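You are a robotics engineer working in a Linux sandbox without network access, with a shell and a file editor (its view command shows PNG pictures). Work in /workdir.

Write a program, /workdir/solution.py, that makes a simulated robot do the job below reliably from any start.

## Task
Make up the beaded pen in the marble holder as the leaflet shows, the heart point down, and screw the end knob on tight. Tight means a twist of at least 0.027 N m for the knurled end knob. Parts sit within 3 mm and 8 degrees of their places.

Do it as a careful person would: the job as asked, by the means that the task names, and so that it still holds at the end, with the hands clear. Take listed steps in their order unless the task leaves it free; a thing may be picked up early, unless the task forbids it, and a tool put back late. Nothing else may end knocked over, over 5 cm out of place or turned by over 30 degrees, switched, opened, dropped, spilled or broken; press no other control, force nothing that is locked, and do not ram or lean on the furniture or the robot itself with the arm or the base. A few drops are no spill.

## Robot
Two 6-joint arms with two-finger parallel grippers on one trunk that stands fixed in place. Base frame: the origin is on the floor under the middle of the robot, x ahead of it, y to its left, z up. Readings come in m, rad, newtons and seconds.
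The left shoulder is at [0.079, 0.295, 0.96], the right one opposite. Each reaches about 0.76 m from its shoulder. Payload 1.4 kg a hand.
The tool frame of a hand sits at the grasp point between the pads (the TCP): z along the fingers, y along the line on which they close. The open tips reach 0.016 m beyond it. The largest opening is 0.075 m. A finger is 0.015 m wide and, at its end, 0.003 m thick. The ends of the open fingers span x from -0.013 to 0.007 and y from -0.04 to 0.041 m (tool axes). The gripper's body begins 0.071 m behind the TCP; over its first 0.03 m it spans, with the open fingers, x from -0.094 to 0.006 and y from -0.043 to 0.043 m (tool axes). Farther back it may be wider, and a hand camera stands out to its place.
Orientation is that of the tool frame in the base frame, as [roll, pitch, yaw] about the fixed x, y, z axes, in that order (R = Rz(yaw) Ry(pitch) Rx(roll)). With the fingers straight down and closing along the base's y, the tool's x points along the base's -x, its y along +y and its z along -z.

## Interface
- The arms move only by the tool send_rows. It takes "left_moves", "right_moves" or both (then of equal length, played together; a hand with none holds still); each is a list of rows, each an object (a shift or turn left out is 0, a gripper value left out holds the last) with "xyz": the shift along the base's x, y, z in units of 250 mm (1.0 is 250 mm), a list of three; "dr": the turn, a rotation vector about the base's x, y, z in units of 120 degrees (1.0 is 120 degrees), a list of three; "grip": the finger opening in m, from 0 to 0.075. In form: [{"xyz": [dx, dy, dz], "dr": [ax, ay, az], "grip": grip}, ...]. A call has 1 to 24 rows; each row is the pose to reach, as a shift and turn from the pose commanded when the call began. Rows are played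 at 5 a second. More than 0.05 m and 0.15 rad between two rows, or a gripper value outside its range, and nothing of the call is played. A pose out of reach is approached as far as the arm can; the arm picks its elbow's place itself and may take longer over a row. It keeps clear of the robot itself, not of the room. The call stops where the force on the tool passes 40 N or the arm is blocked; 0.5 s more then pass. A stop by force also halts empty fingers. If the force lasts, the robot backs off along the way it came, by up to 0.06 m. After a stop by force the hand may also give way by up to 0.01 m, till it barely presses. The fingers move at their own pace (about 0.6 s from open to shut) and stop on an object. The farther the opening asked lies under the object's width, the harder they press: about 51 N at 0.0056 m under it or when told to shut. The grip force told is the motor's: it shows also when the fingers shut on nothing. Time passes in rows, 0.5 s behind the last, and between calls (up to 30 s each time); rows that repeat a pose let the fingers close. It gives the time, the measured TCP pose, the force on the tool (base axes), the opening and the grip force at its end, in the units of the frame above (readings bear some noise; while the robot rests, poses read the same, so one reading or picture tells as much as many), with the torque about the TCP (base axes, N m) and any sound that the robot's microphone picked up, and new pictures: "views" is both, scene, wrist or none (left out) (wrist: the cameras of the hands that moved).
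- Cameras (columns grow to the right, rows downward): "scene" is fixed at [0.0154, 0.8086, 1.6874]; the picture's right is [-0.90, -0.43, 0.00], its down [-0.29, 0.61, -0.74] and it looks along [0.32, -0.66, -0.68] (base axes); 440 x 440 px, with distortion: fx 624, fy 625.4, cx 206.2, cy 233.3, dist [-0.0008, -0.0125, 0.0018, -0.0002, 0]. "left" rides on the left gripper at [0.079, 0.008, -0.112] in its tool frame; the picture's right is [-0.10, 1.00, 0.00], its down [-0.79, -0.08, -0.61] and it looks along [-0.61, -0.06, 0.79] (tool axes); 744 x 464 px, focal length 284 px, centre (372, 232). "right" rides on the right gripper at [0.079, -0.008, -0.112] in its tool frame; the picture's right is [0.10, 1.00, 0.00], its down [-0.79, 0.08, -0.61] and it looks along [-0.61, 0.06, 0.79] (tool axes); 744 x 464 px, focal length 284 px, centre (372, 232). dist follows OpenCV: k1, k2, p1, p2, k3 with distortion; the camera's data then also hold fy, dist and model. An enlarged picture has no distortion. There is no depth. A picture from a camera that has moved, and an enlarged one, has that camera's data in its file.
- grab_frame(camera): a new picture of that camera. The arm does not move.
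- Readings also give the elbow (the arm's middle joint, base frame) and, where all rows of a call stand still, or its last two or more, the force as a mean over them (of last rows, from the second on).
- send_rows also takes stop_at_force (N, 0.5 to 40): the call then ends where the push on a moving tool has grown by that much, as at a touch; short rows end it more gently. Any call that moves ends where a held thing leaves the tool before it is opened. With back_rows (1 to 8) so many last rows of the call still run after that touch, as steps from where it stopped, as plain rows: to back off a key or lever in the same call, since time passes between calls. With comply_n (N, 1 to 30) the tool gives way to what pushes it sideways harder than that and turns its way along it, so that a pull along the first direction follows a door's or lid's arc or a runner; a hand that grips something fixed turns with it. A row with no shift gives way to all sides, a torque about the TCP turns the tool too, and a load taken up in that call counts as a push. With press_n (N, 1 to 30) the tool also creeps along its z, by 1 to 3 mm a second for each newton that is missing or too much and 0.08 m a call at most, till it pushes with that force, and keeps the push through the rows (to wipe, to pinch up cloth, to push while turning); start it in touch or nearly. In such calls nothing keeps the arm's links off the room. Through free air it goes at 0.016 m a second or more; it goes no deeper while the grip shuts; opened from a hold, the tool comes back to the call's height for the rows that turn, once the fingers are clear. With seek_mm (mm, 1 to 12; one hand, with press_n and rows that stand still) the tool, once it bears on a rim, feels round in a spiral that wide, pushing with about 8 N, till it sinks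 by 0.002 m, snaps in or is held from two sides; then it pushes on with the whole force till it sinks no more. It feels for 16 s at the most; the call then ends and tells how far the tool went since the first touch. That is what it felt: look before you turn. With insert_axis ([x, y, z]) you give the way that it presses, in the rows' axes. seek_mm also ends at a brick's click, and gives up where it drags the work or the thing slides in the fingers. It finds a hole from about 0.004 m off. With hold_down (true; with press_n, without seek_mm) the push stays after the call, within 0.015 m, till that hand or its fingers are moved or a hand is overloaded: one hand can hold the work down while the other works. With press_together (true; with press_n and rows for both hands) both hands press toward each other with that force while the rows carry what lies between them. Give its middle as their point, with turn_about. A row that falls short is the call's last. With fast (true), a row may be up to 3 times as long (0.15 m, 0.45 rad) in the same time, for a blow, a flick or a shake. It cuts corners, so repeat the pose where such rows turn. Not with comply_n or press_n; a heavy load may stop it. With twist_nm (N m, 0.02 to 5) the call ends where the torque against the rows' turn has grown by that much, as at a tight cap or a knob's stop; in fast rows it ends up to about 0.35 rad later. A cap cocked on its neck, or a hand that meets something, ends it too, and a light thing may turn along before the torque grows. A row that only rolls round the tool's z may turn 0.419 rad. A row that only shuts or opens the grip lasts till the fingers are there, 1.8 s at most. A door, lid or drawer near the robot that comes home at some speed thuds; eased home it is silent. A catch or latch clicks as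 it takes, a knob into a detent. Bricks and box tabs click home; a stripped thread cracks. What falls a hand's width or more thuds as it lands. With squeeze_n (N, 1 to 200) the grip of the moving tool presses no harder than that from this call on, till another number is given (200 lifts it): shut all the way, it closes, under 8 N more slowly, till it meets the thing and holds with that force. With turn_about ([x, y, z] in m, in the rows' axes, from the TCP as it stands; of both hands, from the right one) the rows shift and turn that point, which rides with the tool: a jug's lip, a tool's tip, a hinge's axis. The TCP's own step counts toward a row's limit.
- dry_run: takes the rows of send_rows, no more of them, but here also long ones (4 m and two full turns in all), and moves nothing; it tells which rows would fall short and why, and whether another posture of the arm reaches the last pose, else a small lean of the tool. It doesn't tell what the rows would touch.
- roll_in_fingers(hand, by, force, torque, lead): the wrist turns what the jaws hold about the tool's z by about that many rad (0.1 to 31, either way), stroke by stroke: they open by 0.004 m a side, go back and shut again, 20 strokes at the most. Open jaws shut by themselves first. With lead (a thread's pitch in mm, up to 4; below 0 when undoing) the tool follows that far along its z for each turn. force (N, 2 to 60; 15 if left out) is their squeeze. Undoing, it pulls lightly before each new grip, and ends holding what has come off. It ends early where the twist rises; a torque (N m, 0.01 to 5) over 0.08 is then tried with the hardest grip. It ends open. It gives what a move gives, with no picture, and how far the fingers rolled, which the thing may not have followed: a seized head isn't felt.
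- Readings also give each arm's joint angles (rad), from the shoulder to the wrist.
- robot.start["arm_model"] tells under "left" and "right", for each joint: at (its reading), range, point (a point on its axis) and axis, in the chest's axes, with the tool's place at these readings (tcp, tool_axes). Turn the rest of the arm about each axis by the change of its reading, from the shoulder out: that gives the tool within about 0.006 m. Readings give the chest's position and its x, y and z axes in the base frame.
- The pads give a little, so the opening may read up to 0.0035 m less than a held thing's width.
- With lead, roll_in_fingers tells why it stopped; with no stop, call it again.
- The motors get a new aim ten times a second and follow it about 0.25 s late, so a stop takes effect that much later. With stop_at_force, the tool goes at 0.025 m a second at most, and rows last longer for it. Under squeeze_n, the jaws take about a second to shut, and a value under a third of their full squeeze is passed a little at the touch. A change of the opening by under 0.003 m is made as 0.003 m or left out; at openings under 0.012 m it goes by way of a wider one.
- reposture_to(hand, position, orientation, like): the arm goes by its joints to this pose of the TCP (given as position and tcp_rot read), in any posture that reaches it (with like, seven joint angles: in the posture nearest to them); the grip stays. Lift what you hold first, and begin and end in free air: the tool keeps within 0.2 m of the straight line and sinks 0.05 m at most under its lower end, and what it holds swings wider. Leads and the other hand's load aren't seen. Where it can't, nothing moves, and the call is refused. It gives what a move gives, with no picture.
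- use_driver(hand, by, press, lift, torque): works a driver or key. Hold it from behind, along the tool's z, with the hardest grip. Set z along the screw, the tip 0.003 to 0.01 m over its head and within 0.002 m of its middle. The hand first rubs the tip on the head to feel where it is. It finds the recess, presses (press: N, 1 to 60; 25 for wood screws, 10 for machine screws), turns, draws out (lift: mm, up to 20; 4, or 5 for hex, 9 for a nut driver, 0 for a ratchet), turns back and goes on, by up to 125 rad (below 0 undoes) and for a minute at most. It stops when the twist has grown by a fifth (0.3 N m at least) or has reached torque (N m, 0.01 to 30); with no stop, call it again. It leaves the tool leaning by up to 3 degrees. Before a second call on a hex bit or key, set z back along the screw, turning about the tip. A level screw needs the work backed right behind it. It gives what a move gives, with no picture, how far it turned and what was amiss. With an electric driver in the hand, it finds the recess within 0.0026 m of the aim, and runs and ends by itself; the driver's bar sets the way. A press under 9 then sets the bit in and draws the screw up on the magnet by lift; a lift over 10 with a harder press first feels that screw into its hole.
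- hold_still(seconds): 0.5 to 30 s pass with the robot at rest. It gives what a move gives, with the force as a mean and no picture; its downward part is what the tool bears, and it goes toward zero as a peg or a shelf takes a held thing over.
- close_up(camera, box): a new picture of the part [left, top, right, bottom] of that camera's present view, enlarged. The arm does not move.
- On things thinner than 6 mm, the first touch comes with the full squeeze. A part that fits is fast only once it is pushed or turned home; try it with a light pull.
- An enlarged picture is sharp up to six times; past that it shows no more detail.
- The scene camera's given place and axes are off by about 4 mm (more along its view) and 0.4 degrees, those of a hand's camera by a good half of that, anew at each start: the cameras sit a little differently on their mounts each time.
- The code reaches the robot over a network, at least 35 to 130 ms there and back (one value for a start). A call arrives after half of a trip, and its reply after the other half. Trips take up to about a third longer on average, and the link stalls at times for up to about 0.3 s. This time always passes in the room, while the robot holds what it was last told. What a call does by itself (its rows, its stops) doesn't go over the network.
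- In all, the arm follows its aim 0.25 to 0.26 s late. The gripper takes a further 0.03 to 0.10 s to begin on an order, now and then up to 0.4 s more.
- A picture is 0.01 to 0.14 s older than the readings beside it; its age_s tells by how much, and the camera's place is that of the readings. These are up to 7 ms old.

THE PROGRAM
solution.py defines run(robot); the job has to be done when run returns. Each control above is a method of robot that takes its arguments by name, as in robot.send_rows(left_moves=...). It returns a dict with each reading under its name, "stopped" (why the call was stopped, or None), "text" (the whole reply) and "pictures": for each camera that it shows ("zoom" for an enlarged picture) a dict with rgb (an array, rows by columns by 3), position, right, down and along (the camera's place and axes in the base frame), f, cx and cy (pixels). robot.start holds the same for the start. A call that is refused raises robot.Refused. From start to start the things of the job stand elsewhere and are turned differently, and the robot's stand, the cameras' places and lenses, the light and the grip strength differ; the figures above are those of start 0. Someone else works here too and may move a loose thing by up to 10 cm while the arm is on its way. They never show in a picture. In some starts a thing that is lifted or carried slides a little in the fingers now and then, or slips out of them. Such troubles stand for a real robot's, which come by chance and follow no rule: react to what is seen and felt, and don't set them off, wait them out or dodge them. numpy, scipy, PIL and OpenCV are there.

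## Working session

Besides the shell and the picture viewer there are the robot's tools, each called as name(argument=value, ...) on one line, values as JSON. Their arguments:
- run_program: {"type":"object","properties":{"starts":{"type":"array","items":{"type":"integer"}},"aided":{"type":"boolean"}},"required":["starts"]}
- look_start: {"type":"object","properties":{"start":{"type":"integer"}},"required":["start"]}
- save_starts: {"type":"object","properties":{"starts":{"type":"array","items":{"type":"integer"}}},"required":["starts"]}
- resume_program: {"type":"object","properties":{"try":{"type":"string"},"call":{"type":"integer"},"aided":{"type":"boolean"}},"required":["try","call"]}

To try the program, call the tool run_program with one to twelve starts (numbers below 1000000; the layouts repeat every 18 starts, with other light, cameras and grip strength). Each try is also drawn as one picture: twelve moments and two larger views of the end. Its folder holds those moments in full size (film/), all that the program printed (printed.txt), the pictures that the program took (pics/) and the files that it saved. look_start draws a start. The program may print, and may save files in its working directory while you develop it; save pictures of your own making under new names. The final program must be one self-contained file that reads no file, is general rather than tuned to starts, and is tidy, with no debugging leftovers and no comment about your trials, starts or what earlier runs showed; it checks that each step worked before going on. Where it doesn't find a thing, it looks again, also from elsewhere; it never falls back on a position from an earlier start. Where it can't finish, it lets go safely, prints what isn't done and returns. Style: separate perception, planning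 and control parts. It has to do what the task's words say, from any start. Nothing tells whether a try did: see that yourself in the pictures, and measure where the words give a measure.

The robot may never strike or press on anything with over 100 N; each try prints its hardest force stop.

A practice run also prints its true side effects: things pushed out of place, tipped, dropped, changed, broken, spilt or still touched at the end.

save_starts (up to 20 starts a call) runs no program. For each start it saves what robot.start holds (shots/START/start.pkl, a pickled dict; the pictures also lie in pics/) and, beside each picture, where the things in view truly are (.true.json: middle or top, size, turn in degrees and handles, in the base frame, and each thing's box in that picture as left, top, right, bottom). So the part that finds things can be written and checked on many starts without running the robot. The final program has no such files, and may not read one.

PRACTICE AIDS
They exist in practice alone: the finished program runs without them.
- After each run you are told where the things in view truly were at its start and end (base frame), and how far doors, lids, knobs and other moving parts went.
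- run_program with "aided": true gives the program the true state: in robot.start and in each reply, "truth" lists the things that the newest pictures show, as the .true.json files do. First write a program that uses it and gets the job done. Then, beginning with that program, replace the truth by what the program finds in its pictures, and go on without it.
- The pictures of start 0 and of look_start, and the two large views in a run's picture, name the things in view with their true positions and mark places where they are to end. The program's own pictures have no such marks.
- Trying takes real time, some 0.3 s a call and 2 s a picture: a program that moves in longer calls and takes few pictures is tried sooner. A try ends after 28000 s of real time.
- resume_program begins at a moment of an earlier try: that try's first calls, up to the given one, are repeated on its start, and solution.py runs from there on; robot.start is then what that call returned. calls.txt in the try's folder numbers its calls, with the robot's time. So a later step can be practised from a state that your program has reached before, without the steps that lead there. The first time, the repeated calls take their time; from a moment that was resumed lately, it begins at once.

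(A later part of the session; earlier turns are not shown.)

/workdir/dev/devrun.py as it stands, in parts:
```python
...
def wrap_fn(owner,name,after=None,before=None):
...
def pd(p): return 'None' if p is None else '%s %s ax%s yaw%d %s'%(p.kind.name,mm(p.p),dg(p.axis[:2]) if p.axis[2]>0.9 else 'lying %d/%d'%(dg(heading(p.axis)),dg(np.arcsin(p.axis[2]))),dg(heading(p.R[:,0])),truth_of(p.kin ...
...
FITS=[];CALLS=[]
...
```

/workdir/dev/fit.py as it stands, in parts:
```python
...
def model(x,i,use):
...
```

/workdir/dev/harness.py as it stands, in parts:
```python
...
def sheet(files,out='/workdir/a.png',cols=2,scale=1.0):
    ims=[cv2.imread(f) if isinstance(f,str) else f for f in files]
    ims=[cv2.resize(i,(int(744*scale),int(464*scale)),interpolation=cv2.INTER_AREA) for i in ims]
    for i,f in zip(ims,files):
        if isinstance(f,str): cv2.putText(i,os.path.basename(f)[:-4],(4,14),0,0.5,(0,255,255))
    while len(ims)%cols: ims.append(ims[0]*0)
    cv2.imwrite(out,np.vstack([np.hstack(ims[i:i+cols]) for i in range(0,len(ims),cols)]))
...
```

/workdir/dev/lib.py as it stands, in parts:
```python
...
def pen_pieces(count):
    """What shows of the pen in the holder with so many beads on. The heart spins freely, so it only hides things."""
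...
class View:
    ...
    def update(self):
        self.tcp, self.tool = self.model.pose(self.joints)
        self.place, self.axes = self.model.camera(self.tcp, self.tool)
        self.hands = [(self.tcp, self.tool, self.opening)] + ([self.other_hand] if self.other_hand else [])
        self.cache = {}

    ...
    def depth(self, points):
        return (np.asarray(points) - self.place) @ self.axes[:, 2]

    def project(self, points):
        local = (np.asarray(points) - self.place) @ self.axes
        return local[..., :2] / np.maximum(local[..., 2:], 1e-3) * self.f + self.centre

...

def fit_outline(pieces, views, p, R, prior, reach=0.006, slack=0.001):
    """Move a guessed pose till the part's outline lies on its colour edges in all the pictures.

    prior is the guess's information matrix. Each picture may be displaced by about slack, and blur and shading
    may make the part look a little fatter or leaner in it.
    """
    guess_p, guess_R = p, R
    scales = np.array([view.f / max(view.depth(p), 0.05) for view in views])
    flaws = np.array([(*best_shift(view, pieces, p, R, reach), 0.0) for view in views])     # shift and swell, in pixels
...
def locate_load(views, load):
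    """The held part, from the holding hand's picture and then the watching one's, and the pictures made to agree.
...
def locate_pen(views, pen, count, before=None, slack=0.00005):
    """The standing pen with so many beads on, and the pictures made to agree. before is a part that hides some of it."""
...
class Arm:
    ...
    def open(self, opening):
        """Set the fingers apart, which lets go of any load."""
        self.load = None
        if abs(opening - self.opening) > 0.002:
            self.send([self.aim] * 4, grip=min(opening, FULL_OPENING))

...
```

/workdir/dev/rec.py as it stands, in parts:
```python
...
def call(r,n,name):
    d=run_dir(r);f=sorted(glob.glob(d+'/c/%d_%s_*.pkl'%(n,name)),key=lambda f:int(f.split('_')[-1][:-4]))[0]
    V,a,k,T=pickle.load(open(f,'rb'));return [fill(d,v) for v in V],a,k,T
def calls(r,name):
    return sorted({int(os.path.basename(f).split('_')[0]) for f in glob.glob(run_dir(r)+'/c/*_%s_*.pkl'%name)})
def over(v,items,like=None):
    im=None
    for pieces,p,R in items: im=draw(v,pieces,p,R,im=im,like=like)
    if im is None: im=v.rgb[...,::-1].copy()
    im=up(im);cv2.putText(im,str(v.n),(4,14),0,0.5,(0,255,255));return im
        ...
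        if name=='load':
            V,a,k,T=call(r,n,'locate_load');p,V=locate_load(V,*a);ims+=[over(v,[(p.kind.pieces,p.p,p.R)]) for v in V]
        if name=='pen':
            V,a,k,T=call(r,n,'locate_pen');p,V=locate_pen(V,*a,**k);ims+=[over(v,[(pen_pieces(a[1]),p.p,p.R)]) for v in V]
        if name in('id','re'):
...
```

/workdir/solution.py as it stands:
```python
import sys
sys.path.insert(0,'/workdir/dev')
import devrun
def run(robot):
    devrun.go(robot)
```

View /workdir/a.png

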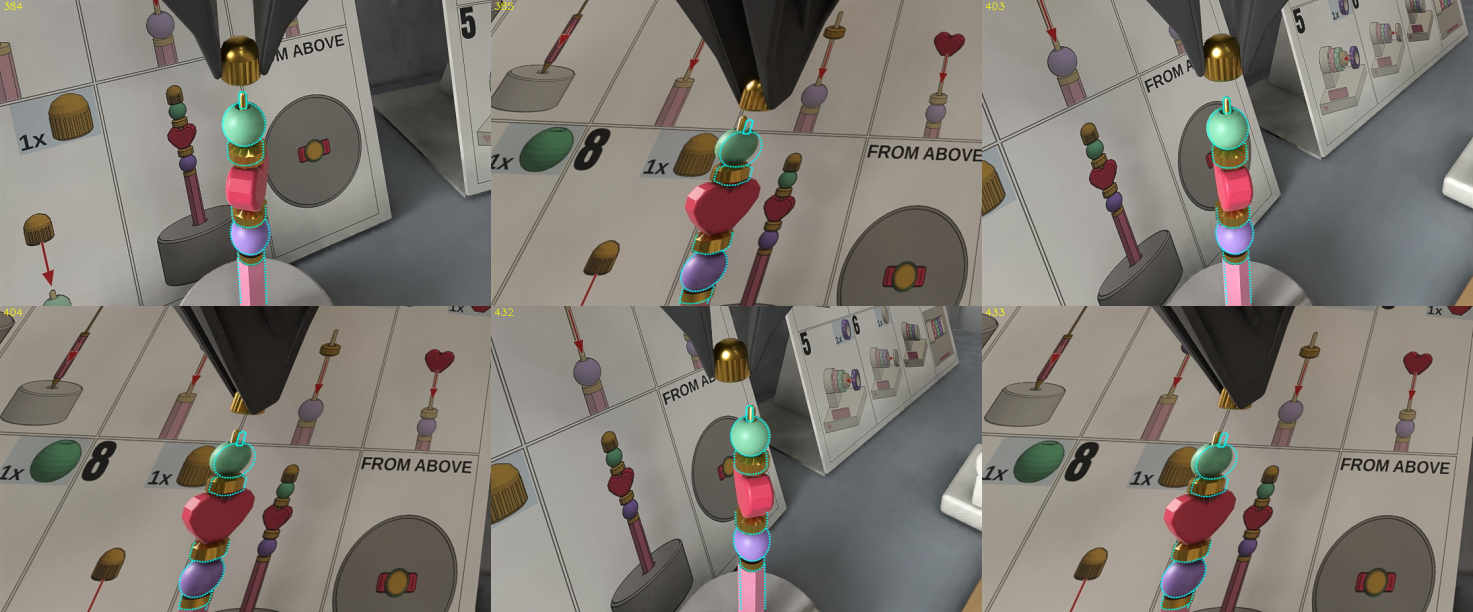

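```bash
cd /workdir/dev; export OMP_NUM_THREADS=1; cat > t1.py <<'E'
from rec import *
V,a,k,T=call('32.6',385,'locate_pen');TRUTH.update(T)
pen,count,before=a
p,W=locate_pen(V,*a,**k);print(pd(pen));print(pd(p))
ims=[over(W[1],[(pen_pieces(count),p.p,p.R)],like=c) for c in('green','gold','purple')]
up0=replace(pen,p=pen.at(MOUTH_LEVEL)-MOUTH_LEVEL*UP,R=np.eye(3))
wrap_fn(lib,"fit_outline",lambda f,*a,**k:FITS.append(f))
q,W2=locate_pen(V,up0,count,before);print(pd(q),FITS[-1].supports)
ims.append(over(W2[1],[(pen_pieces(count),q.p,q.R)]))
print(V[1].model.white,V[0].model.white,V[1].f,V[1].centre,V[1].size)
sheet(ims)
E
python3 t1.py; grep " pen \[" ../runs/032_start6/log.txt | cut -c1-150 | head -50
```

```text
pen barrel [561.1  42.6 821.7] ax[ 5.6 -2.1] yaw0 T-off [-3.9  3.6 -5.3] yaw 2.0 tilt 2
pen barrel [560.9  42.8 821.6] ax[ 5.7 -2. ] yaw0 T-off [-4.1  3.8 -5.4] yaw 2.0 tilt 2
pen barrel [561.   42.5 822.7] ax[ 3.4 -1.3] yaw0 T-off [-4.   3.5 -4.3] yaw 2.0 tilt 2 [np.float64(0.6527777777777778), np.float64(0.4739583333333333)]
[-0.  0.] [-0.1 -0. ] 707.5 [-173.   570.8] [744 464]
[126]  pen [125, 126] pen barrel [554.9 43.7 825.6] ax[ 0.3 -0.2] yaw0 T-off [-8.1 3.7 -1.4] yaw 0 tilt 0 [0.76, 0.96]
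[153]  pen [152, 153] pen barrel [557.  44.4 823.8] ax[0.3 0.1] yaw0 T-off [-6.  4.4 -3.2] yaw 0 tilt 0 [0.89, 0.9]
[156]  pen [155, 156] pen barrel [557.1 43.7 824.3] ax[0.3 0.1] yaw0 T-off [-5.9 3.7 -2.7] yaw 0 tilt 0 [0.87, 0.96]
[159]  pen [158, 159] pen barrel [556.3 43.4 824. ] ax[0.4 0.1] yaw0 T-off [-6.7 3.4 -3. ] yaw 0 tilt 0 [0.88, 0.92]
[162]  pen [161, 162] pen barrel [556.6 43.6 824.5] ax[0.5 0.3] yaw0 T-off [-6.4 3.6 -2.5] yaw 0 tilt 0 [0.88, 0.91]
[167]  pen [166, 167] pen barrel [557.7 44.6 825.1] ax[1.8 0.2] yaw0 T-off [-6.3 4.6 -1.9] yaw 2 tilt 2 [0.84, 0.5]
[192]  pen [191, 192] pen barrel [558.4 43.3 823.4] ax[ 1.7 -0.2] yaw0 T-off [-5.6 3.3 -3.6] yaw 2 tilt 2 [0.99, 0.72]
[195]  pen [194, 195] pen barrel [558.7 42.6 823. ] ax[ 1.4 -0.2] yaw0 T-off [-5.3 2.6 -4. ] yaw 2 tilt 2 [0.97, 0.77]
[198]  pen [197, 198] pen barrel [558.3 43.1 823.2] ax[ 1.6 -0.2] yaw0 T-off [-5.7 3.1 -3.8] yaw 2 tilt 2 [0.98, 0.81]
[201]  pen [200, 201] pen barrel [558.7 42.6 823.4] ax[ 1.6 -0.2] yaw0 T-off [-5.3 2.6 -3.6] yaw 2 tilt 2 [0.96, 0.72]
[204]  pen [203, 204] pen barrel [558.8 43.4 823.4] ax[ 1.7 -0.2] yaw0 T-off [-5.2 3.4 -3.6] yaw 2 tilt 2 [0.95, 0.72]
[207]  pen [206, 207] pen barrel [558.1 42.2 823.9] ax[ 1.4 -0.8] yaw0 T-off [-5.9 3.2 -3.1] yaw 2 tilt 2 [0.97, 0.75]
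[212]  pen [211, 212] pen barrel [556.8 41.9 824.3] ax[ 1.3 -0.4] yaw0 T-off [-7.2 1.9 -2.7] yaw 2 tilt 1 [0.88, 0.75]
[240]  pen [239, 240] pen barrel [558.1 43.5 823.3] ax[1.4 0.2] yaw0 T-off [-5.9 3.5 -3.7] yaw 2 tilt 1 [0.75, 0.8]
[243]  pen [242, 243] pen barrel [558.4 43.2 823.4] ax[1.4 0.3] yaw0 T-off [-5.6 3.2 -3.6] yaw 2 tilt 1 [0.75, 0.82]
[246]  pen [245, 246] pen barrel [557.7 42.9 822.9] ax[1.5 0.3] yaw0 T-off [-6.3 2.9 -4.1] yaw 2 tilt 1 [0.78, 0.82]
[249]  pen [248, 249] pen barrel [558.5 42.9 823.9] ax[1.6 0.2] yaw0 T-off [-5.5 2.9 -3.1] yaw 2 tilt 1 [0.74, 0.82]
[254]  pen [253, 254] pen barrel [558.4 42.3 824.1] ax[ 1.7 -0.5] yaw0 T-off [-5.6 3.3 -2.9] yaw 2 tilt 2 [0.64, 0.53]
[279]  pen [278, 279] pen barrel [558.  41.2 823.7] ax[ 2.1 -0.7] yaw0 T-off [-6.  2.2 -3.3] yaw 2 tilt 2 [0.7, 0.76]
[282]  pen [281, 282] pen barrel [558.2 42. 823.6] ax[ 2.4 -0.8] yaw0 T-off [-5.8 3. -3.4] yaw 2 tilt 2 [0.74, 0.81]
[285]  pen [284, 285] pen barrel [556.6 42.8 823.6] ax[ 2.4 -0.9] yaw0 T-off [-8.4 3.8 -3.4] yaw 2 tilt 3 [0.48, 0.7]
[289]  pen [288, 289] pen barrel [558.5 41.5 823.6] ax[ 3.1 -1.3] yaw0 T-off [-6.5 2.5 -3.4] yaw 2 tilt 3 [0.75, 0.75]
[292]  pen [291, 292] pen barrel [559.8 41.2 822.7] ax[ 3.4 -1.6] yaw0 T-off [-5.2 2.2 -4.3] yaw 2 tilt 3 [0.71, 0.75]
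[295]  pen [294, 295] pen barrel [559.6 41.3 823. ] ax[ 3.5 -1.7] yaw0 T-off [-5.4 2.3 -4. ] yaw 2 tilt 3 [0.72, 0.7]
[298]  pen [297, 298] pen barrel [559.7 41.5 823.2] ax[ 3.6 -1.6] yaw0 T-off [-5.3 2.5 -3.8] yaw 2 tilt 3 [0.77, 0.74]
[301]  pen [300, 301] pen barrel [559.6 41.1 821.7] ax[ 3.5 -1.7] yaw0 T-off [-5.4 2.1 -5.3] yaw 2 tilt 3 [0.77, 0.79]
[304]  pen [303, 304] pen barrel [560.8 40.4 822.6] ax[ 3.5 -2. ] yaw0 T-off [-4.2 1.4 -4.4] yaw 2 tilt 3 [0.66, 0.78]
[309]  pen [308, 309] pen barrel [559.3 41.5 822.4] ax[ 3. -1.4] yaw0 T-off [-5.7 2.5 -4.6] yaw 2 tilt 2 [0.63, 0.67]
[331]  pen [330, 331] pen barrel [558.5 42.5 823.4] ax[ 2.5 -1.2] yaw0 T-off [-6.5 3.5 -3.6] yaw 2 tilt 2 [0.65, 0.78]
[334]  pen [333, 334] pen barrel [557.4 41.7 823.6] ax[ 2.6 -1.3] yaw0 T-off [-7.6 2.7 -3.4] yaw 2 tilt 2 [0.67, 0.91]
[337]  pen [336, 337] pen barrel [558.1 42. 824.1] ax[ 2.5 -1.3] yaw0 T-off [-6.9 3. -2.9] yaw 2 tilt 2 [0.65, 0.81]
[340]  pen [339, 340] pen barrel [557.9 42.1 823.8] ax[ 2.6 -1.3] yaw0 T-off [-7.1 3.1 -3.2] yaw 2 tilt 2 [0.7, 0.89]
[343]  pen [342, 343] pen barrel [558.1 41.8 823.6] ax[ 2.8 -1.4] yaw0 T-off [-6.9 2.8 -3.4] yaw 2 tilt 3 [0.72, 0.84]
[348]  pen [347, 348] pen barrel [556.9 42.7 825.8] ax[ 2.7 -1.1] yaw0 T-off [-8.1 3.7 -1.2] yaw 2 tilt 2 [0.64, 0.75]
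[373]  pen [372, 373] pen barrel [559.7 42.6 823.1] ax[ 3.6 -1.4] yaw0 T-off [-5.3 3.6 -3.9] yaw 2 tilt 2 [0.75, 0.49]
[376]  pen [375, 376] pen barrel [560.9 43.5 821.5] ax[ 5.1 -1.9] yaw0 T-off [-4.1 4.5 -5.5] yaw 2 tilt 2 [0.82, 0.51]
[379]  pen [378, 379] pen barrel [560.2 42.7 821.6] ax[ 5.5 -1.9] yaw0 T-off [-4.8 3.7 -5.4] yaw 2 tilt 2 [0.86, 0.5]
[382]  pen [381, 382] pen barrel [561.1 42.6 821.7] ax[ 5.6 -2.1] yaw0 T-off [-3.9 3.6 -5.3] yaw 2 tilt 2 [0.86, 0.48]
[385]  pen [384, 385] pen barrel [560.9 42.8 821.6] ax[ 5.7 -2. ] yaw0 T-off [-4.1 3.8 -5.4] yaw 2 tilt 2 [0.88, 0.5]
[390]  pen [389, 390] pen barrel [556.7 41.9 821.9] ax[ 3. -2.3] yaw0 T-off [-6.3 2.9 -5.1] yaw 2 tilt 1 [0.72, 0.51]
[393]  pen [392, 393] pen barrel [559.9 43. 820. ] ax[ 4.2 -1.8] yaw0 T-off [-3.1 4. -7. ] yaw 2 tilt 1 [0.86, 0.48]
[396]  pen [395, 396] pen barrel [560.3 43.1 820.5] ax[ 4.4 -2. ] yaw0 T-off [-2.7 4.1 -6.5] yaw 2 tilt 1 [0.84, 0.47]
[399]  pen [398, 399] pen barrel [559.9 43.3 820.3] ax[ 4.4 -2. ] yaw0 T-off [-3.1 4.3 -6.7] yaw 2 tilt 1 [0.85, 0.48]
[404]  pen [403, 404] pen barrel [558.4 42.6 821.8] ax[ 3.7 -1.7] yaw0 T-off [-5.6 2.6 -5.2] yaw 0 tilt 1 [0.79, 0.48]
[407]  pen [406, 407] pen barrel [560.5 43.4 820.7] ax[ 4.8 -1.1] yaw0 T-off [-3.5 3.4 -6.3] yaw 0 tilt 1 [0.74, 0.49]
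[410]  pen [409, 410] pen barrel [560.6 43.6 820.8] ax[ 5.2 -1. ] yaw0 T-off [-3.4 3.6 -6.2] yaw 0 tilt 1 [0.74, 0.5]
[413]  pen [412, 413] pen barrel [560.3 43.4 821. ] ax[ 5.3 -1. ] yaw0 T-off [-3.7 3.4 -6. ] yaw 0 tilt 1 [0.78, 0.51]
[416]  pen [415, 416] pen barrel [561.  44.1 820.9] ax[ 5.6 -1.1] yaw0 T-off [-3.  4.1 -6.1] yaw 0 tilt 1 [0.8, 0.49]
[419]  pen [418, 419] pen barrel [560.2 43.5 821.2] ax[ 5.6 -1. ] yaw0 T-off [-3.8 3.5 -5.8] yaw 0 tilt 1 [0.82, 0.5]
[422]  pen [421, 422] pen barrel [560.7 44.1 820.7] ax[ 5.9 -1.2] yaw0 T-off [-3.3 4.1 -6.3] yaw 0 tilt 1 [0.83, 0.46]
```

View /workdir/a.png

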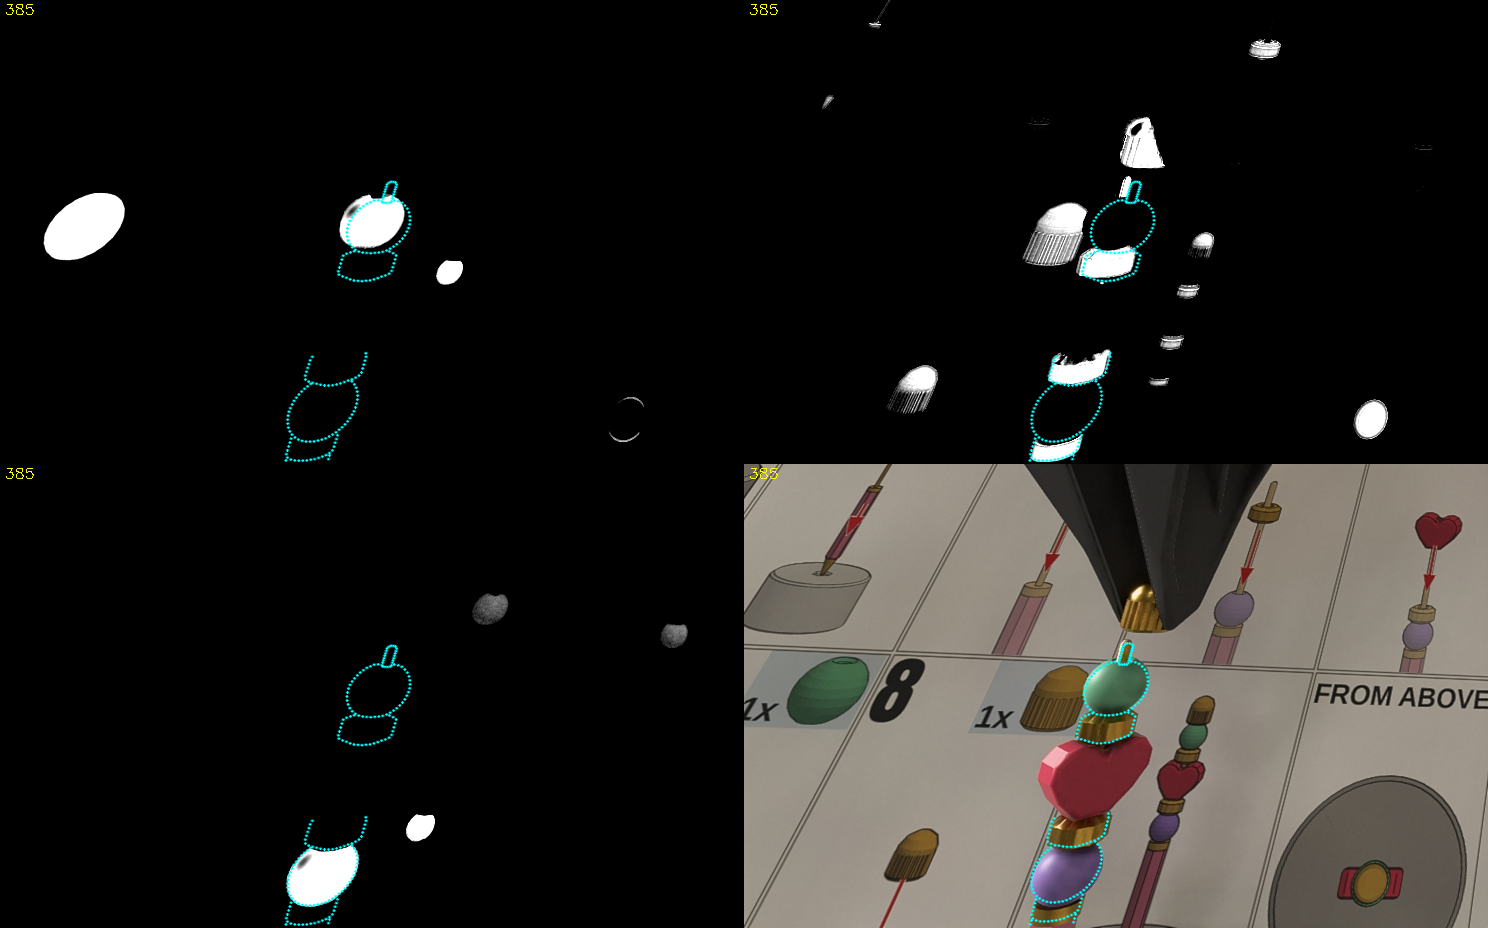

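```bash
cd /workdir; export OMP_NUM_THREADS=1; cut -c1-200 runs/032_start7/log.txt | head -60; echo; cut -c1-190 runs/032_start8/log.txt | awk -F'[][]' '{n=$2+0; if(n>=85) print}' | head -70
```

```text
[40] calib 0.26
[40] scene table 731.0 holder [562. -24. 775.] pen False walls 1 blocks 9 [('pen', 538, 188, 753), ('pen', 460, -332, 753), ('pur', 438, -28, 743), ('gre', 584, -182, 738), ('hea', 380, -128, 743), ('
[46]  socket [44, 46] (([560.8, -22.9, 778.5]), ([-1.2, 1.1, 3.5]), (-11)) [([0.546, -0.025, 0.762], -69)]
[53] identify [51, 53] end knob [494. 62. 738.] -> gold spacer [491.8 63.9 741. ] ax[0. 0.] yaw0 T-off [11.8 1.9 -3. ] yaw 120 tilt 0 [0.93, 0.97]
[53] ---- step 0 real 146s cpu 30s
[57] identify [55, 57] pen barrel [538. 188. 753.] -> pen barrel [548.8 165.4 756.4] axlying -55/0 yaw-55 T-off [11.8 2.4 -4.6] yaw 125 tilt 90 [0.71, 0.82]
[57] PICK pen barrel l yaw -55 tilt-19 lean 29 hold 70 w10 o22 gz-0.6 c0.74
[62]  relocate [55, 57, 62] [-0.4 -0.5 -0. ] pen barrel [548.4 164.9 756.4] axlying -55/0 yaw121 T-off [11.4 1.9 -4.6] yaw 125 tilt 90 [0.76, 0.85, 0.81]
[70]  shut 25 9.7 at [529.2 185. 763.4]
[71] picked opening 9.7
[71] ---- step 0 real 163s cpu 32s
[73] SETBACK the right camera cannot get a view of the work
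[76]  load [75, 76] off [-30.7  0.6 -1.2] pen barrel [560.7 -24.6 889.8] ax[ 1. -0.6] yaw-71 T-off [14.7 1.4 -4.2] yaw -72 tilt 1 [0.95, 0.88] 1 [-2.5 -3.6]
[76]  socket [75, 76] (([559.8, -23.7, 779.3]), ([-1. , -0.7, 0.8]), (-9)) [([0.546, -0.025, 0.762], -69)]
[76]  => across, along [ 0.7 31.5]
[76]  watcher dist 300.6 elev 32.5 az diff 98.6 worker yaw -41.4
[80]  load [79, 80] off [-31.2  0.7 -0.8] pen barrel [560.2 -23.4 867.9] ax[0. 0.1] yaw-70 T-off [15.2 0.6 -4.1] yaw -71 tilt 1 [0.99, 0.8] 1 [-0.9 -6.9]
[80]  socket [79, 80] None [([0.546, -0.025, 0.762], -69)]
[80] SETBACK the holder is not where it stood
[113] scene table 731.0 holder [564. -24. 775.] pen False walls 1 blocks 9 [('pen', 626, -18, 738), ('pen', 462, -336, 753), ('pur', 438, -28, 743), ('gre', 580, -180, 743), ('hea', 376, -132, 753), (
[118]  socket [116, 118] (([560.4, -22.5, 778.1]), ([-3.6, 1.5, 3.1]), (-11)) [([0.546, -0.025, 0.762], -69)]
[118] ---- step 0 real 246s cpu 45s
[118] ---- step 0 real 246s cpu 45s
[120] SETBACK the pen barrel cannot be brought to its place as it is held
[149] scene table 731.0 holder [564. -24. 775.] pen False walls 1 blocks 9 [('pen', 462, -336, 753), ('pen', 212, -132, 753), ('pur', 438, -28, 743), ('gre', 584, -182, 738), ('hea', 380, -128, 743), 
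[155]  socket [152, 155] (([560. , -23. , 777.4]), ([-4. , 1. , 2.4]), (-10)) [([0.546, -0.025, 0.762], -69)]
[155] ---- step 0 real 317s cpu 57s
[155] PUT DOWN None
[168] identify [166, 168] pen barrel [ 462. -336. 753.] -> None [0.17, 0.16]
[172] identify [170, 172] pen barrel [ 212. -132. 753.] -> None [0, 0]
[177] identify [175, 177] pen barrel [463.3 204. 747. ] -> pen barrel [451.9 232.4 741.2] axlying 120/0 yaw-86 T-off [-17.1 52.4 -3.8] yaw 122 tilt 90 [0.62, 0.83]
[177] PICK pen barrel l yaw -59 tilt 0 lean 0 hold-90 w11.5 o24 gz12.5 c0.19
[182]  relocate [175, 177, 182] None None [0.57, 0.43, 0.33]
[182] SETBACK the pen barrel is not where it lay
[183] END real 355s cpu 63s

[85]  load [84, 85] off [-27.6 -1.3 -0.1] pen barrel [516.8 179.9 832.2] ax[-0.2 -0.1] yaw-24 T-off [-3.2 5.9 -5.8] yaw -26 tilt 1 [0.56, 0.66] 8 [-14.2 -9.6]
[85]  => across, along [ 0.8 -24.6]
[89]  pen [88, 89] pen barrel [519.4 179.6 821.7] ax[-0.3 -0.1] yaw0 T-off [-0.6 4.6 -5.3] yaw -26 tilt 1 [0.96, 0.92]
[90] ---- step 1 real 189s cpu 36s
[99] identify [95, 99] purple bead [394. -56. 743.] -> purple bead [395.3 -54.9 741.6] ax[0. 0.] yaw0 T-off [-1.7 5.1 -5.4] yaw 52 tilt 0 [1, 0.87]
[99] PICK purple bead l yaw -15 tilt 35 lean 0 hold 35 w16 o28 gz12 c0.20
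[104]  relocate [95, 99, 104] [-0.3 -1.4 1.5] purple bead [395. -56.3 743.1] ax[ 0. -0.] yaw0 T-off [-2.  3.7 -3.9] yaw 52 tilt 0 [1, 0.88, 1]
[108]  shut 3 14.0 at [391.3 -56.1 751.3]
[109] picked opening 14.0
[109] ---- step 1 real 212s cpu 41s
[111] SETBACK the right camera cannot get a view of the work
[115]  load [114, 115] off [ 1.4 -0.8 8.8] purple bead [522.1 177.6 941.3] ax[-0.9 -0.2] yaw0 T-off [-0.9 3.6 -6.7] yaw 46 tilt 39 [0.97, 0.67] 1 [-0.9 -0.5]
[115]  pen [114, 115] pen barrel [516.1 178.4 820.8] ax[-0.2 0.2] yaw0 T-off [-3.9 3.4 -6.2] yaw -26 tilt 1 [0.83, 0.85]
[115]  => across, along [ 6.6 34.5]
[115]  watcher dist 338.5 elev 1.7 az diff 66.5 worker yaw -15.3
[118]  load [117, 118] off [ 1.3 -1.  9.1] purple bead [515.2 178.3 915.2] ax[-0.9 0.7] yaw0 T-off [-0.8 3.3 -6.8] yaw 47 tilt 38 [1, 0.75] 1 [ 0.2 -0.8]
[118]  pen [117, 118] pen barrel [516.7 178.4 820.3] ax[-0.  0.3] yaw0 T-off [-3.3 3.4 -6.7] yaw -26 tilt 1 [0.86, 0.91]
[118]  => across, along [1.5 8.9]
[118]  landing miss 2.4 wrist [-9.9 4.9]
[121]  load [120, 121] off [ 1.1 -1.  9.3] purple bead [519. 178.3 916.7] ax[-1.8 0.7] yaw0 T-off [-1.  3.3 -6.3] yaw 48 tilt 38 [0.97, 0.75] 1 [ 1.6 -1.3]
[121]  pen [120, 121] pen barrel [516.8 177.8 820. ] ax[0.1 0.3] yaw0 T-off [-3.2 2.8 -7. ] yaw -26 tilt 1 [0.85, 0.88]
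[121]  => across, along [ 2.2 10.8]
[121]  landing miss 1.1 wrist [ 4.4 -3.2]
[124]  load [123, 124] off [ 1. -1.1 9.4] purple bead [516.7 178.9 915.6] ax[-1.2 0.5] yaw0 T-off [-0.3 2.9 -6.4] yaw 48 tilt 38 [1, 0.75] 1 [ 2. -2.1]
[124]  pen [123, 124] pen barrel [517.3 177.9 820.3] ax[0.1 0.3] yaw0 T-off [-2.7 2.9 -6.7] yaw -26 tilt 1 [0.85, 0.91]
[124]  => across, along [0.7 9.3]
[124]  landing miss 1.7 wrist [-7.4 -1.7]
[127]  load [126, 127] off [ 0.9 -1.1 9.6] purple bead [517.9 178.5 915.9] ax[-1.4 0.6] yaw0 T-off [-0.1 3.5 -7.1] yaw 48 tilt 38 [1, 0.75] 1 [ 2. -1.1]
[127]  pen [126, 127] pen barrel [517.4 177.9 819.5] ax[-0.  0.3] yaw0 T-off [-2.6 2.9 -7.5] yaw -26 tilt 1 [0.86, 0.86]
[127]  => across, along [ 0.7 10.4]
[127]  landing miss 0.7 wrist [-2.6 -2.1]
[128]  dip 18.4 went 11.5 [ -1.1 29.2  2. -17.4 -3.2 -0.4]
[130] SETBACK the purple bead does not show between the fingers
[165] scene table 731.0 holder [516. 178. 775.] pen True walls 2 blocks 11 [('pur', 448, -420, 743), ('pur', 478, -434, 753), ('gre', 402, 68, 743), ('hea', 392, 244, 748), ('end', 396, 140,
[170]  pen [168, 170] pen barrel [517.1 177.5 819.7] ax[-0.4 -1.5] yaw0 T-off [-2.9 4.5 -7.3] yaw -27 tilt 2 [0.99, 0.84]
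[170] ---- step 1 real 331s cpu 52s
[170] ---- step 1 real 331s cpu 52s
[173] SETBACK the right camera cannot get a view of the work
[177] SETBACK the purple bead does not show between the fingers
[180] SETBACK the purple bead does not show between the fingers
[183] SETBACK the purple bead does not show between the fingers
[188]  load [187, 188] off [ 0. -0.9 8.4] purple bead [514.6 174.2 935.1] ax[ 0.1 -1.7] yaw0 T-off [ 0.6 4.2 -6.9] yaw 51 tilt 35 [1, 0.75] 1 [7.3 3.2]
[188]  pen [187, 188] pen barrel [517.3 176.6 819.4] ax[ 0.7 -1.4] yaw0 T-off [-2.7 3.6 -7.6] yaw -27 tilt 2 [0.84, 0.76]
[188]  => across, along [ 4. 29.7]
[188]  watcher dist 387.5 elev 9.3 az diff 38.7 worker yaw -15.1
[191]  load [190, 191] off [ 0.2 -1.  8.1] purple bead [521.3 173.5 917.6] ax[-1.2 -0.8] yaw0 T-off [-0.7 4.5 -6.4] yaw 52 tilt 34 [0.96, 0.75] 1 [7.3 3.1]
[191]  pen [190, 191] pen barrel [517.2 177.2 819.4] ax[ 0.7 -1.5] yaw0 T-off [-2.8 4.2 -7.6] yaw -27 tilt 2 [0.86, 0.77]
[191]  => across, along [ 3.3 12.3]
[191]  landing miss 2.3 wrist [10.1 2.7]
[194]  load [193, 194] off [ 0.3 -1.  7.9] purple bead [518.6 174.8 916.1] ax[-0.5 -1.1] yaw0 T-off [-0.4 3.8 -6.9] yaw 51 tilt 34 [0.92, 0.83] 1 [8.4 2.9]
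[194]  pen [193, 194] pen barrel [517.2 176.8 819.5] ax[ 0.7 -1.5] yaw0 T-off [-2.8 3.8 -7.5] yaw -27 tilt 2 [0.86, 0.74]
[194]  => across, along [ 0.6 10.6]
[194]  landing miss 0.8 wrist [-3.2 -1.5]
[195]  dip 18.6 went 9.4 [-0.2 25.3 -3.1 -8.9 -1.5 1.7]
[197]  load [196, 197] off [ 0.6 -1.  7.6] purple bead [519.7 174.4 906.6] ax[ 0.3 -1.2] yaw0 T-off [-1.3 4.4 -7.4] yaw 49 tilt 32 [0.92, 0.92] 1 [8.1 5.8]
[197]  pen [196, 197] pen barrel [518. 176.4 818.9] ax[ 1.8 -1.9] yaw0 T-off [-3.  3.4 -8.1] yaw -27 tilt 2 [0.85, 0.73]
[197]  => across, along [1.2 1.8]
[198]  dip 6.0 went -0.0 [-1.3 0.7 -0.6 -1.5 -0.4 -1.5]
[200]  load [199, 200] off [ 0.8 -1.  7.4] purple bead [520. 174.6 906.8] ax[ 0.2 -1.2] yaw0 T-off [-1.  4.6 -7.2] yaw 49 tilt 32 [0.96, 0.92] 1 [7.3 4.8]
[200]  pen [199, 200] pen barrel [518.1 176.5 819.1] ax[ 1.9 -1.9] yaw0 T-off [-2.9 3.5 -7.9] yaw -27 tilt 2 [0.84, 0.72]
[200]  => across, along [1.2 1.7]
[201]  dip -8.3 went -1.4 [-0.1 -6.4 -0.5 12.8 -0. -0. ]
[204]  load [203, 204] off [ 1. -0.9 7.2] purple bead [519.5 174.5 914.2] ax[ 1. -1.6] yaw0 T-off [-1.5 4.5 -6.8] yaw 48 tilt 32 [0.92, 0.83] 1 [6.9 2.6]
[204]  pen [203, 204] pen barrel [517.2 176.2 819.9] ax[ 1.2 -1.9] yaw0 T-off [-3.8 3.2 -7.1] yaw -27 tilt 2 [0.85, 0.78]
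[204]  => across, along [1.4 8.3]
[204]  landing miss 1.4 wrist [-3.5 -6.5]
[207]  load [206, 207] off [ 1. -0.8 7.1] purple bead [520.2 173. 914.7] ax[ 0.9 -1.2] yaw0 T-off [-1.8 5. -6.3] yaw 48 tilt 31 [0.92, 0.92] 1 [5.7 1.6]
[207]  pen [206, 207] pen barrel [517.4 176.8 820. ] ax[ 1.2 -1.9] yaw0 T-off [-3.6 3.8 -7. ] yaw -27 tilt 2 [0.86, 0.75]
[207]  => across, along [1.1 8.8]
[207]  landing miss 0.7 wrist [1.1 3.6]
```

```bash
cd /workdir/dev; export OMP_NUM_THREADS=1; cat > t2.py <<'E'
from rec import *
ims=[]
for r in ['32.0','32.1','32.2','32.4','32.5','32.6','32.8','31.2','30.2']:
    seen=set()
    for n in calls(r,'locate_load'):
        V,a,k,T=call(r,n,'locate_load');l=a[0]
        if not l.kind.is_ball: continue
        t=T[l.kind.name][0]
        key=(l.kind.name,t['tilt']//5)
        if key in seen: continue
        seen.add(key)
        try: p,W=locate_load(V,l)
        except Setback: continue
        row=[]
        for v in W:
            c=v.project(p.p);s=0.013*v.f/v.depth(p.p)
            im=cv2.getRectSubPix(v.rgb,(int(2*s),int(2*s)),tuple(map(float,c)))
            im=up(cv2.resize(im,(150,150),interpolation=cv2.INTER_CUBIC)[...,::-1]);row.append(im)
        im=np.hstack(row);hold=np.degrees(np.arctan2(-l.turn[0,2],-l.turn[2,2]))
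        cv2.putText(im,'%s/%d t%d h%d'%(r,n,t['tilt'],hold),(2,12),0,0.45,(0,255,255));ims.append(im)
while len(ims)%5: ims.append(ims[0]*0)
cv2.imwrite('/workdir/a.png',np.vstack([np.hstack(ims[i:i+5]) for i in range(0,len(ims),5)]))
E
python3 t2.py
```

```text
(no output)
```

View /workdir/a.png

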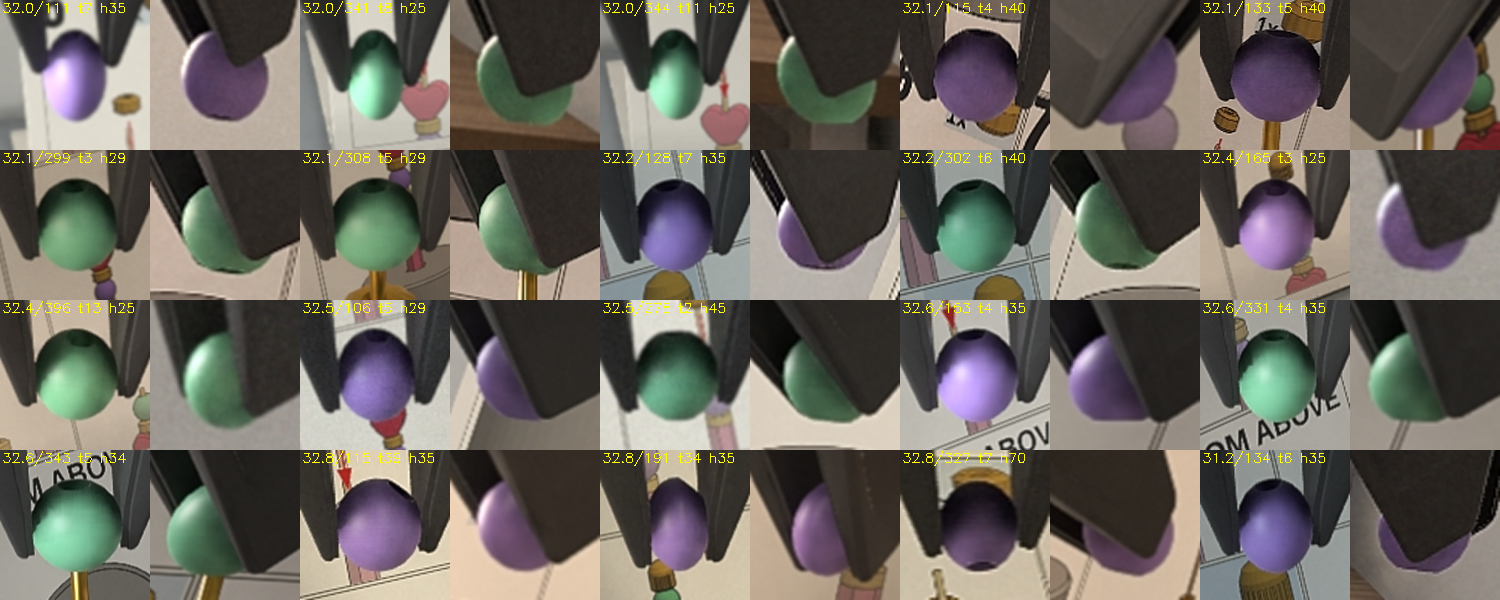

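```bash
cd /workdir; sed -n 100,112p runs/032_start8/calls.txt; cat > dev/sol_probe.py <<'E'
import sys
sys.path.insert(0,'/workdir/dev')
import pickle,cv2,numpy as np
def run(robot):
    def shot(tag):
        r=robot.close_up(camera='left',box=[300,170,460,270])
        cv2.imwrite('z_%s.png'%tag,r['pictures']['zoom']['rgb'][::-1,::-1,::-1])
        t=[x for x in r.get('truth',[]) if x['name']=='purple bead']
        print(tag,[(x['centre'],x['tilt']) for x in t])
    print(robot.start['left_position'],robot.start['left_grip_width'],robot.start['left_force'])
    shot('a')
    r=robot.send_rows(left_moves=[{'grip':0.0}]+[{}]*6,squeeze_n=3);print(r['left_position'],r['left_grip_width'],r['left_force'])
    shot('b')
    r=robot.send_rows(left_moves=[{}]*2);print(r['left_position'],r['left_grip_width'])
    shot('c')
    r=robot.send_rows(left_moves=[{'xyz':[0,0,0.04*k]} for k in range(1,5)]);print(r['left_position'],r['left_grip_width'])
    shot('d')
E
cp dev/sol_probe.py solution.py
```

```text
100 263.5 s send_rows
101 268.0 s send_rows
102 272.0 s send_rows
103 274.3 s send_rows
104 274.4 s close_up
105 276.7 s send_rows
106 279.6 s send_rows
107 282.6 s send_rows
108 283.6 s send_rows
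109 286.6 s send_rows
110 291.2 s send_rows
111 295.0 s send_rows
112 301.1 s send_rows
```

resume_program(try="032_start8", call=106, aided=true)

```text
start 8: the program ran to its end; ended at 286 s after 7 calls; force stops 0; side effects: bp purple is still touched; picture: runs/033_start8/film.png
truly, at the start (base frame, m): marble pen holder middle [0.521, 0.175, 0.762], turned 93.0 degrees; pen barrel middle [0.519, 0.352, 0.761], turned 94.0 degrees; purple bead middle [0.397, -0.06, 0.747], turned 52.0 degrees; gold spacer middle [0.405, -0.01, 0.744], turned 88.0 degrees; heart bead middle [0.398, 0.244, 0.75], turned -94.0 degrees; gold spacer middle [0.507, 0.082, 0.754], turned -28.0 degrees; green bead middle [0.407, 0.065, 0.747], turned 42.0 degrees; knurled end knob middle [0.402, 0.137, 0.748], turned -38.0 degrees; washi dispenser middle [0.487, -0.12, 0.78], turned -90.0 degrees; bead board middle [0.499, 0.035, 0.748], turned -101.0 degrees; pen rest middle [0.517, 0.381, 0.75], turned -86.0 degrees; leaflet middle [0.681, 0.213, 0.883], turned -88.0 degrees
truly, at the end (base frame, m): marble pen holder middle [0.521, 0.175, 0.762], turned 93.0 degrees; pen barrel middle [0.52, 0.175, 0.827], turned -26.0 degrees; purple bead middle [0.392, -0.056, 0.774], turned 52.0 degrees; gold spacer middle [0.405, -0.01, 0.744], turned 88.0 degrees; heart bead middle [0.398, 0.244, 0.75], turned -94.0 degrees; green bead middle [0.407, 0.065, 0.747], turned 42.0 degrees; knurled end knob middle [0.402, 0.137, 0.748], turned -38.0 degrees; washi dispenser middle [0.487, -0.12, 0.78], turned -90.0 degrees; bead board middle [0.499, 0.035, 0.748], turned -101.0 degrees; purple washi roll middle [0.454, -0.423, 0.767], turned 0.0 degrees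; green washi roll middle [0.454, -0.478, 0.767], turned 0.0 degrees; roll rest middle [0.455, -0.45, 0.745], turned -90.0 degrees; leaflet middle [0.703, -0.25, 0.883], turned -90.0 degrees; pink washi roll middle [0.544, -0.423, 0.767], turned 0.0 degrees; leaflet middle [0.681, 0.213, 0.883], turned -88.0 degrees; roll rest middle [0.545, -0.45, 0.745], turned -90.0 degrees
[0.3896, -0.0727, 0.7646] 0.0297 [1.3, -1.1, 0.4]
a [([0.397, -0.06, 0.747], 0)]
[0.3897, -0.0724, 0.7644] 0.0126 [-1.9, 2.3, 0.1]
b [([0.397, -0.062, 0.747], 5)]
[0.3897, -0.0724, 0.7644] 0.0126
c [([0.397, -0.062, 0.747], 5)]
[0.3855, -0.0674, 0.7923] 0.0126
d [([0.392, -0.056, 0.774], 4)]
```

```bash
cd /workdir; cat > dev/sol_probe.py <<'E'
import sys
sys.path.insert(0,'/workdir/dev')
import pickle,cv2,numpy as np
def run(robot):
    r=robot.close_up(camera='left',box=[300,170,460,270])
    t=[x for x in r.get('truth',[]) if x['name']=='purple bead']
    print([(x['centre'],x['tilt']) for x in t],robot.start['left_grip_width'])
E
cp dev/sol_probe.py solution.py
```

```text
(no output)
```

resume_program(try="032_start8", call=109, aided=true)

```text
start 8: the program ran to its end; ended at 287 s after 1 calls; force stops 0; side effects: bp purple is still touched; picture: runs/034_start8/film.png
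truly, at the start (base frame, m): marble pen holder middle [0.521, 0.175, 0.762], turned 93.0 degrees; pen barrel middle [0.519, 0.352, 0.761], turned 94.0 degrees; purple bead middle [0.397, -0.06, 0.747], turned 52.0 degrees; gold spacer middle [0.405, -0.01, 0.744], turned 88.0 degrees; heart bead middle [0.398, 0.244, 0.75], turned -94.0 degrees; gold spacer middle [0.507, 0.082, 0.754], turned -28.0 degrees; green bead middle [0.407, 0.065, 0.747], turned 42.0 degrees; knurled end knob middle [0.402, 0.137, 0.748], turned -38.0 degrees; washi dispenser middle [0.487, -0.12, 0.78], turned -90.0 degrees; bead board middle [0.499, 0.035, 0.748], turned -101.0 degrees; pen rest middle [0.517, 0.381, 0.75], turned -86.0 degrees; leaflet middle [0.681, 0.213, 0.883], turned -88.0 degrees
truly, at the end (base frame, m): marble pen holder middle [0.521, 0.175, 0.762], turned 93.0 degrees; purple bead middle [0.395, -0.06, 0.782], turned 46.0 degrees; gold spacer middle [0.405, -0.01, 0.744], turned 88.0 degrees; heart bead middle [0.398, 0.244, 0.75], turned -94.0 degrees; gold spacer middle [0.507, 0.082, 0.754], turned -28.0 degrees; green bead middle [0.407, 0.065, 0.747], turned 42.0 degrees; knurled end knob middle [0.402, 0.137, 0.748], turned -38.0 degrees; washi dispenser middle [0.487, -0.12, 0.78], turned -90.0 degrees; bead board middle [0.499, 0.035, 0.748], turned -101.0 degrees; purple washi roll middle [0.454, -0.423, 0.767], turned 0.0 degrees; green washi roll middle [0.454, -0.478, 0.767], turned 0.0 degrees; roll rest middle [0.455, -0.45, 0.745], turned -90.0 degrees; leaflet middle [0.703, -0.25, 0.883], turned -90.0 degrees; pink washi roll middle [0.544, -0.423, 0.767], turned 0.0 degrees; leaflet middle [0.681, 0.213, 0.883], turned -88.0 degrees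; wooden spindle middle [0.499, -0.569, 0.76], turned 0.0 degrees
[([0.395, -0.06, 0.782], 39)] 0.014
```

resume_program(try="032_start8", call=108, aided=true)

```text
start 8: the program ran to its end; ended at 284 s after 1 calls; force stops 0; side effects: bp purple is still touched; picture: runs/035_start8/film.png
truly, at the start (base frame, m): marble pen holder middle [0.521, 0.175, 0.762], turned 93.0 degrees; pen barrel middle [0.519, 0.352, 0.761], turned 94.0 degrees; purple bead middle [0.397, -0.06, 0.747], turned 52.0 degrees; gold spacer middle [0.405, -0.01, 0.744], turned 88.0 degrees; heart bead middle [0.398, 0.244, 0.75], turned -94.0 degrees; gold spacer middle [0.507, 0.082, 0.754], turned -28.0 degrees; green bead middle [0.407, 0.065, 0.747], turned 42.0 degrees; knurled end knob middle [0.402, 0.137, 0.748], turned -38.0 degrees; washi dispenser middle [0.487, -0.12, 0.78], turned -90.0 degrees; bead board middle [0.499, 0.035, 0.748], turned -101.0 degrees; pen rest middle [0.517, 0.381, 0.75], turned -86.0 degrees; leaflet middle [0.681, 0.213, 0.883], turned -88.0 degrees
truly, at the end (base frame, m): marble pen holder middle [0.521, 0.175, 0.762], turned 93.0 degrees; purple bead middle [0.397, -0.062, 0.748], turned 46.0 degrees; gold spacer middle [0.405, -0.01, 0.744], turned 88.0 degrees; heart bead middle [0.398, 0.244, 0.75], turned -94.0 degrees; gold spacer middle [0.507, 0.082, 0.754], turned -28.0 degrees; green bead middle [0.407, 0.065, 0.747], turned 42.0 degrees; knurled end knob middle [0.402, 0.137, 0.748], turned -38.0 degrees; washi dispenser middle [0.487, -0.12, 0.78], turned -90.0 degrees; bead board middle [0.499, 0.035, 0.748], turned -101.0 degrees; purple washi roll middle [0.454, -0.423, 0.767], turned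 0.0 degrees; green washi roll middle [0.454, -0.478, 0.767], turned 0.0 degrees; roll rest middle [0.455, -0.45, 0.745], turned -90.0 degrees; leaflet middle [0.703, -0.25, 0.883], turned -90.0 degrees; pink washi roll middle [0.544, -0.423, 0.767], turned 0.0 degrees; wooden spindle middle [0.499, -0.569, 0.76], turned 0.0 degrees; leaflet middle [0.681, 0.213, 0.883], turned -88.0 degrees
[([0.397, -0.062, 0.748], 38)] 0.014
```

```bash
cd /workdir; cat > dev/sol_probe.py <<'E'
import sys
sys.path.insert(0,'/workdir/dev')
import pickle,cv2,numpy as np
def run(robot):
    def shot():
        r=robot.close_up(camera='left',box=[300,170,460,270])
        t=[x for x in r.get('truth',[]) if x['name']=='purple bead'][0]
        return [round(1000*x) for x in t['centre']],t['tilt']
    side=np.array([np.sin(0.26),np.cos(0.26),0]);at=0;y0=robot.start['left_position'][1]
    out=open('o.txt','w')
    for k in range(30):
        mode=k%3;want=(0.0035 if k%2==0 else -0.0035)
        r=robot.send_rows(left_moves=[{'xyz':list(side*(want-at)/0.25)}]*3);at=want
        if mode==0: r=robot.send_rows(left_moves=[{'grip':0.0}]+[{}]*6,squeeze_n=3)
        if mode==1:
            r=robot.send_rows(left_moves=[{'grip':0.0}]+[{}]*8,squeeze_n=1)
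            r=robot.send_rows(left_moves=[{'grip':0.0}]+[{}]*3,squeeze_n=3)
        if mode==2:
            r=robot.send_rows(left_moves=[{'grip':g} for g in np.linspace(0.028,0.016,10)],squeeze_n=3)
            r=robot.send_rows(left_moves=[{'grip':0.0}]+[{}]*5,squeeze_n=3)
        s=shot();w=r['left_grip_width']
        robot.send_rows(left_moves=[{'grip':0.028}]+[{}]*6)
        print(mode,round(1000*(r['left_position'][1]-y0),1),w,s,shot(),file=out,flush=True)
E
cp dev/sol_probe.py solution.py
```

```text
(no output)
```

resume_program(try="032_start8", call=106, aided=true)

```text
start 8: the program ran to its end; ended at 521 s after 170 calls; force stops 0; side effects: none; picture: runs/036_start8/film.png
truly, at the start (base frame, m): marble pen holder middle [0.521, 0.175, 0.762], turned 93.0 degrees; pen barrel middle [0.519, 0.352, 0.761], turned 94.0 degrees; purple bead middle [0.397, -0.06, 0.747], turned 52.0 degrees; gold spacer middle [0.405, -0.01, 0.744], turned 88.0 degrees; heart bead middle [0.398, 0.244, 0.75], turned -94.0 degrees; gold spacer middle [0.507, 0.082, 0.754], turned -28.0 degrees; green bead middle [0.407, 0.065, 0.747], turned 42.0 degrees; knurled end knob middle [0.402, 0.137, 0.748], turned -38.0 degrees; washi dispenser middle [0.487, -0.12, 0.78], turned -90.0 degrees; bead board middle [0.499, 0.035, 0.748], turned -101.0 degrees; pen rest middle [0.517, 0.381, 0.75], turned -86.0 degrees; leaflet middle [0.681, 0.213, 0.883], turned -88.0 degrees
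truly, at the end (base frame, m): marble pen holder middle [0.521, 0.175, 0.762], turned 93.0 degrees; purple bead middle [0.376, -0.027, 0.747], turned 162.0 degrees; gold spacer middle [0.405, -0.01, 0.744], turned 88.0 degrees; heart bead middle [0.398, 0.244, 0.75], turned -94.0 degrees; gold spacer middle [0.507, 0.082, 0.754], turned -28.0 degrees; green bead middle [0.407, 0.065, 0.747], turned 42.0 degrees; knurled end knob middle [0.402, 0.137, 0.748], turned -38.0 degrees; washi dispenser middle [0.487, -0.12, 0.78], turned -90.0 degrees; bead board middle [0.499, 0.035, 0.748], turned -101.0 degrees; purple washi roll middle [0.454, -0.423, 0.767], turned 0.0 degrees; green washi roll middle [0.454, -0.478, 0.767], turned 0.0 degrees; roll rest middle [0.455, -0.45, 0.745], turned -90.0 degrees; leaflet middle [0.703, -0.25, 0.883], turned -90.0 degrees; pink washi roll middle [0.544, -0.423, 0.767], turned 0.0 degrees; wooden spindle middle [0.499, -0.569, 0.76], turned 0.0 degrees; leaflet middle [0.681, 0.213, 0.883], turned -88.0 degrees
```

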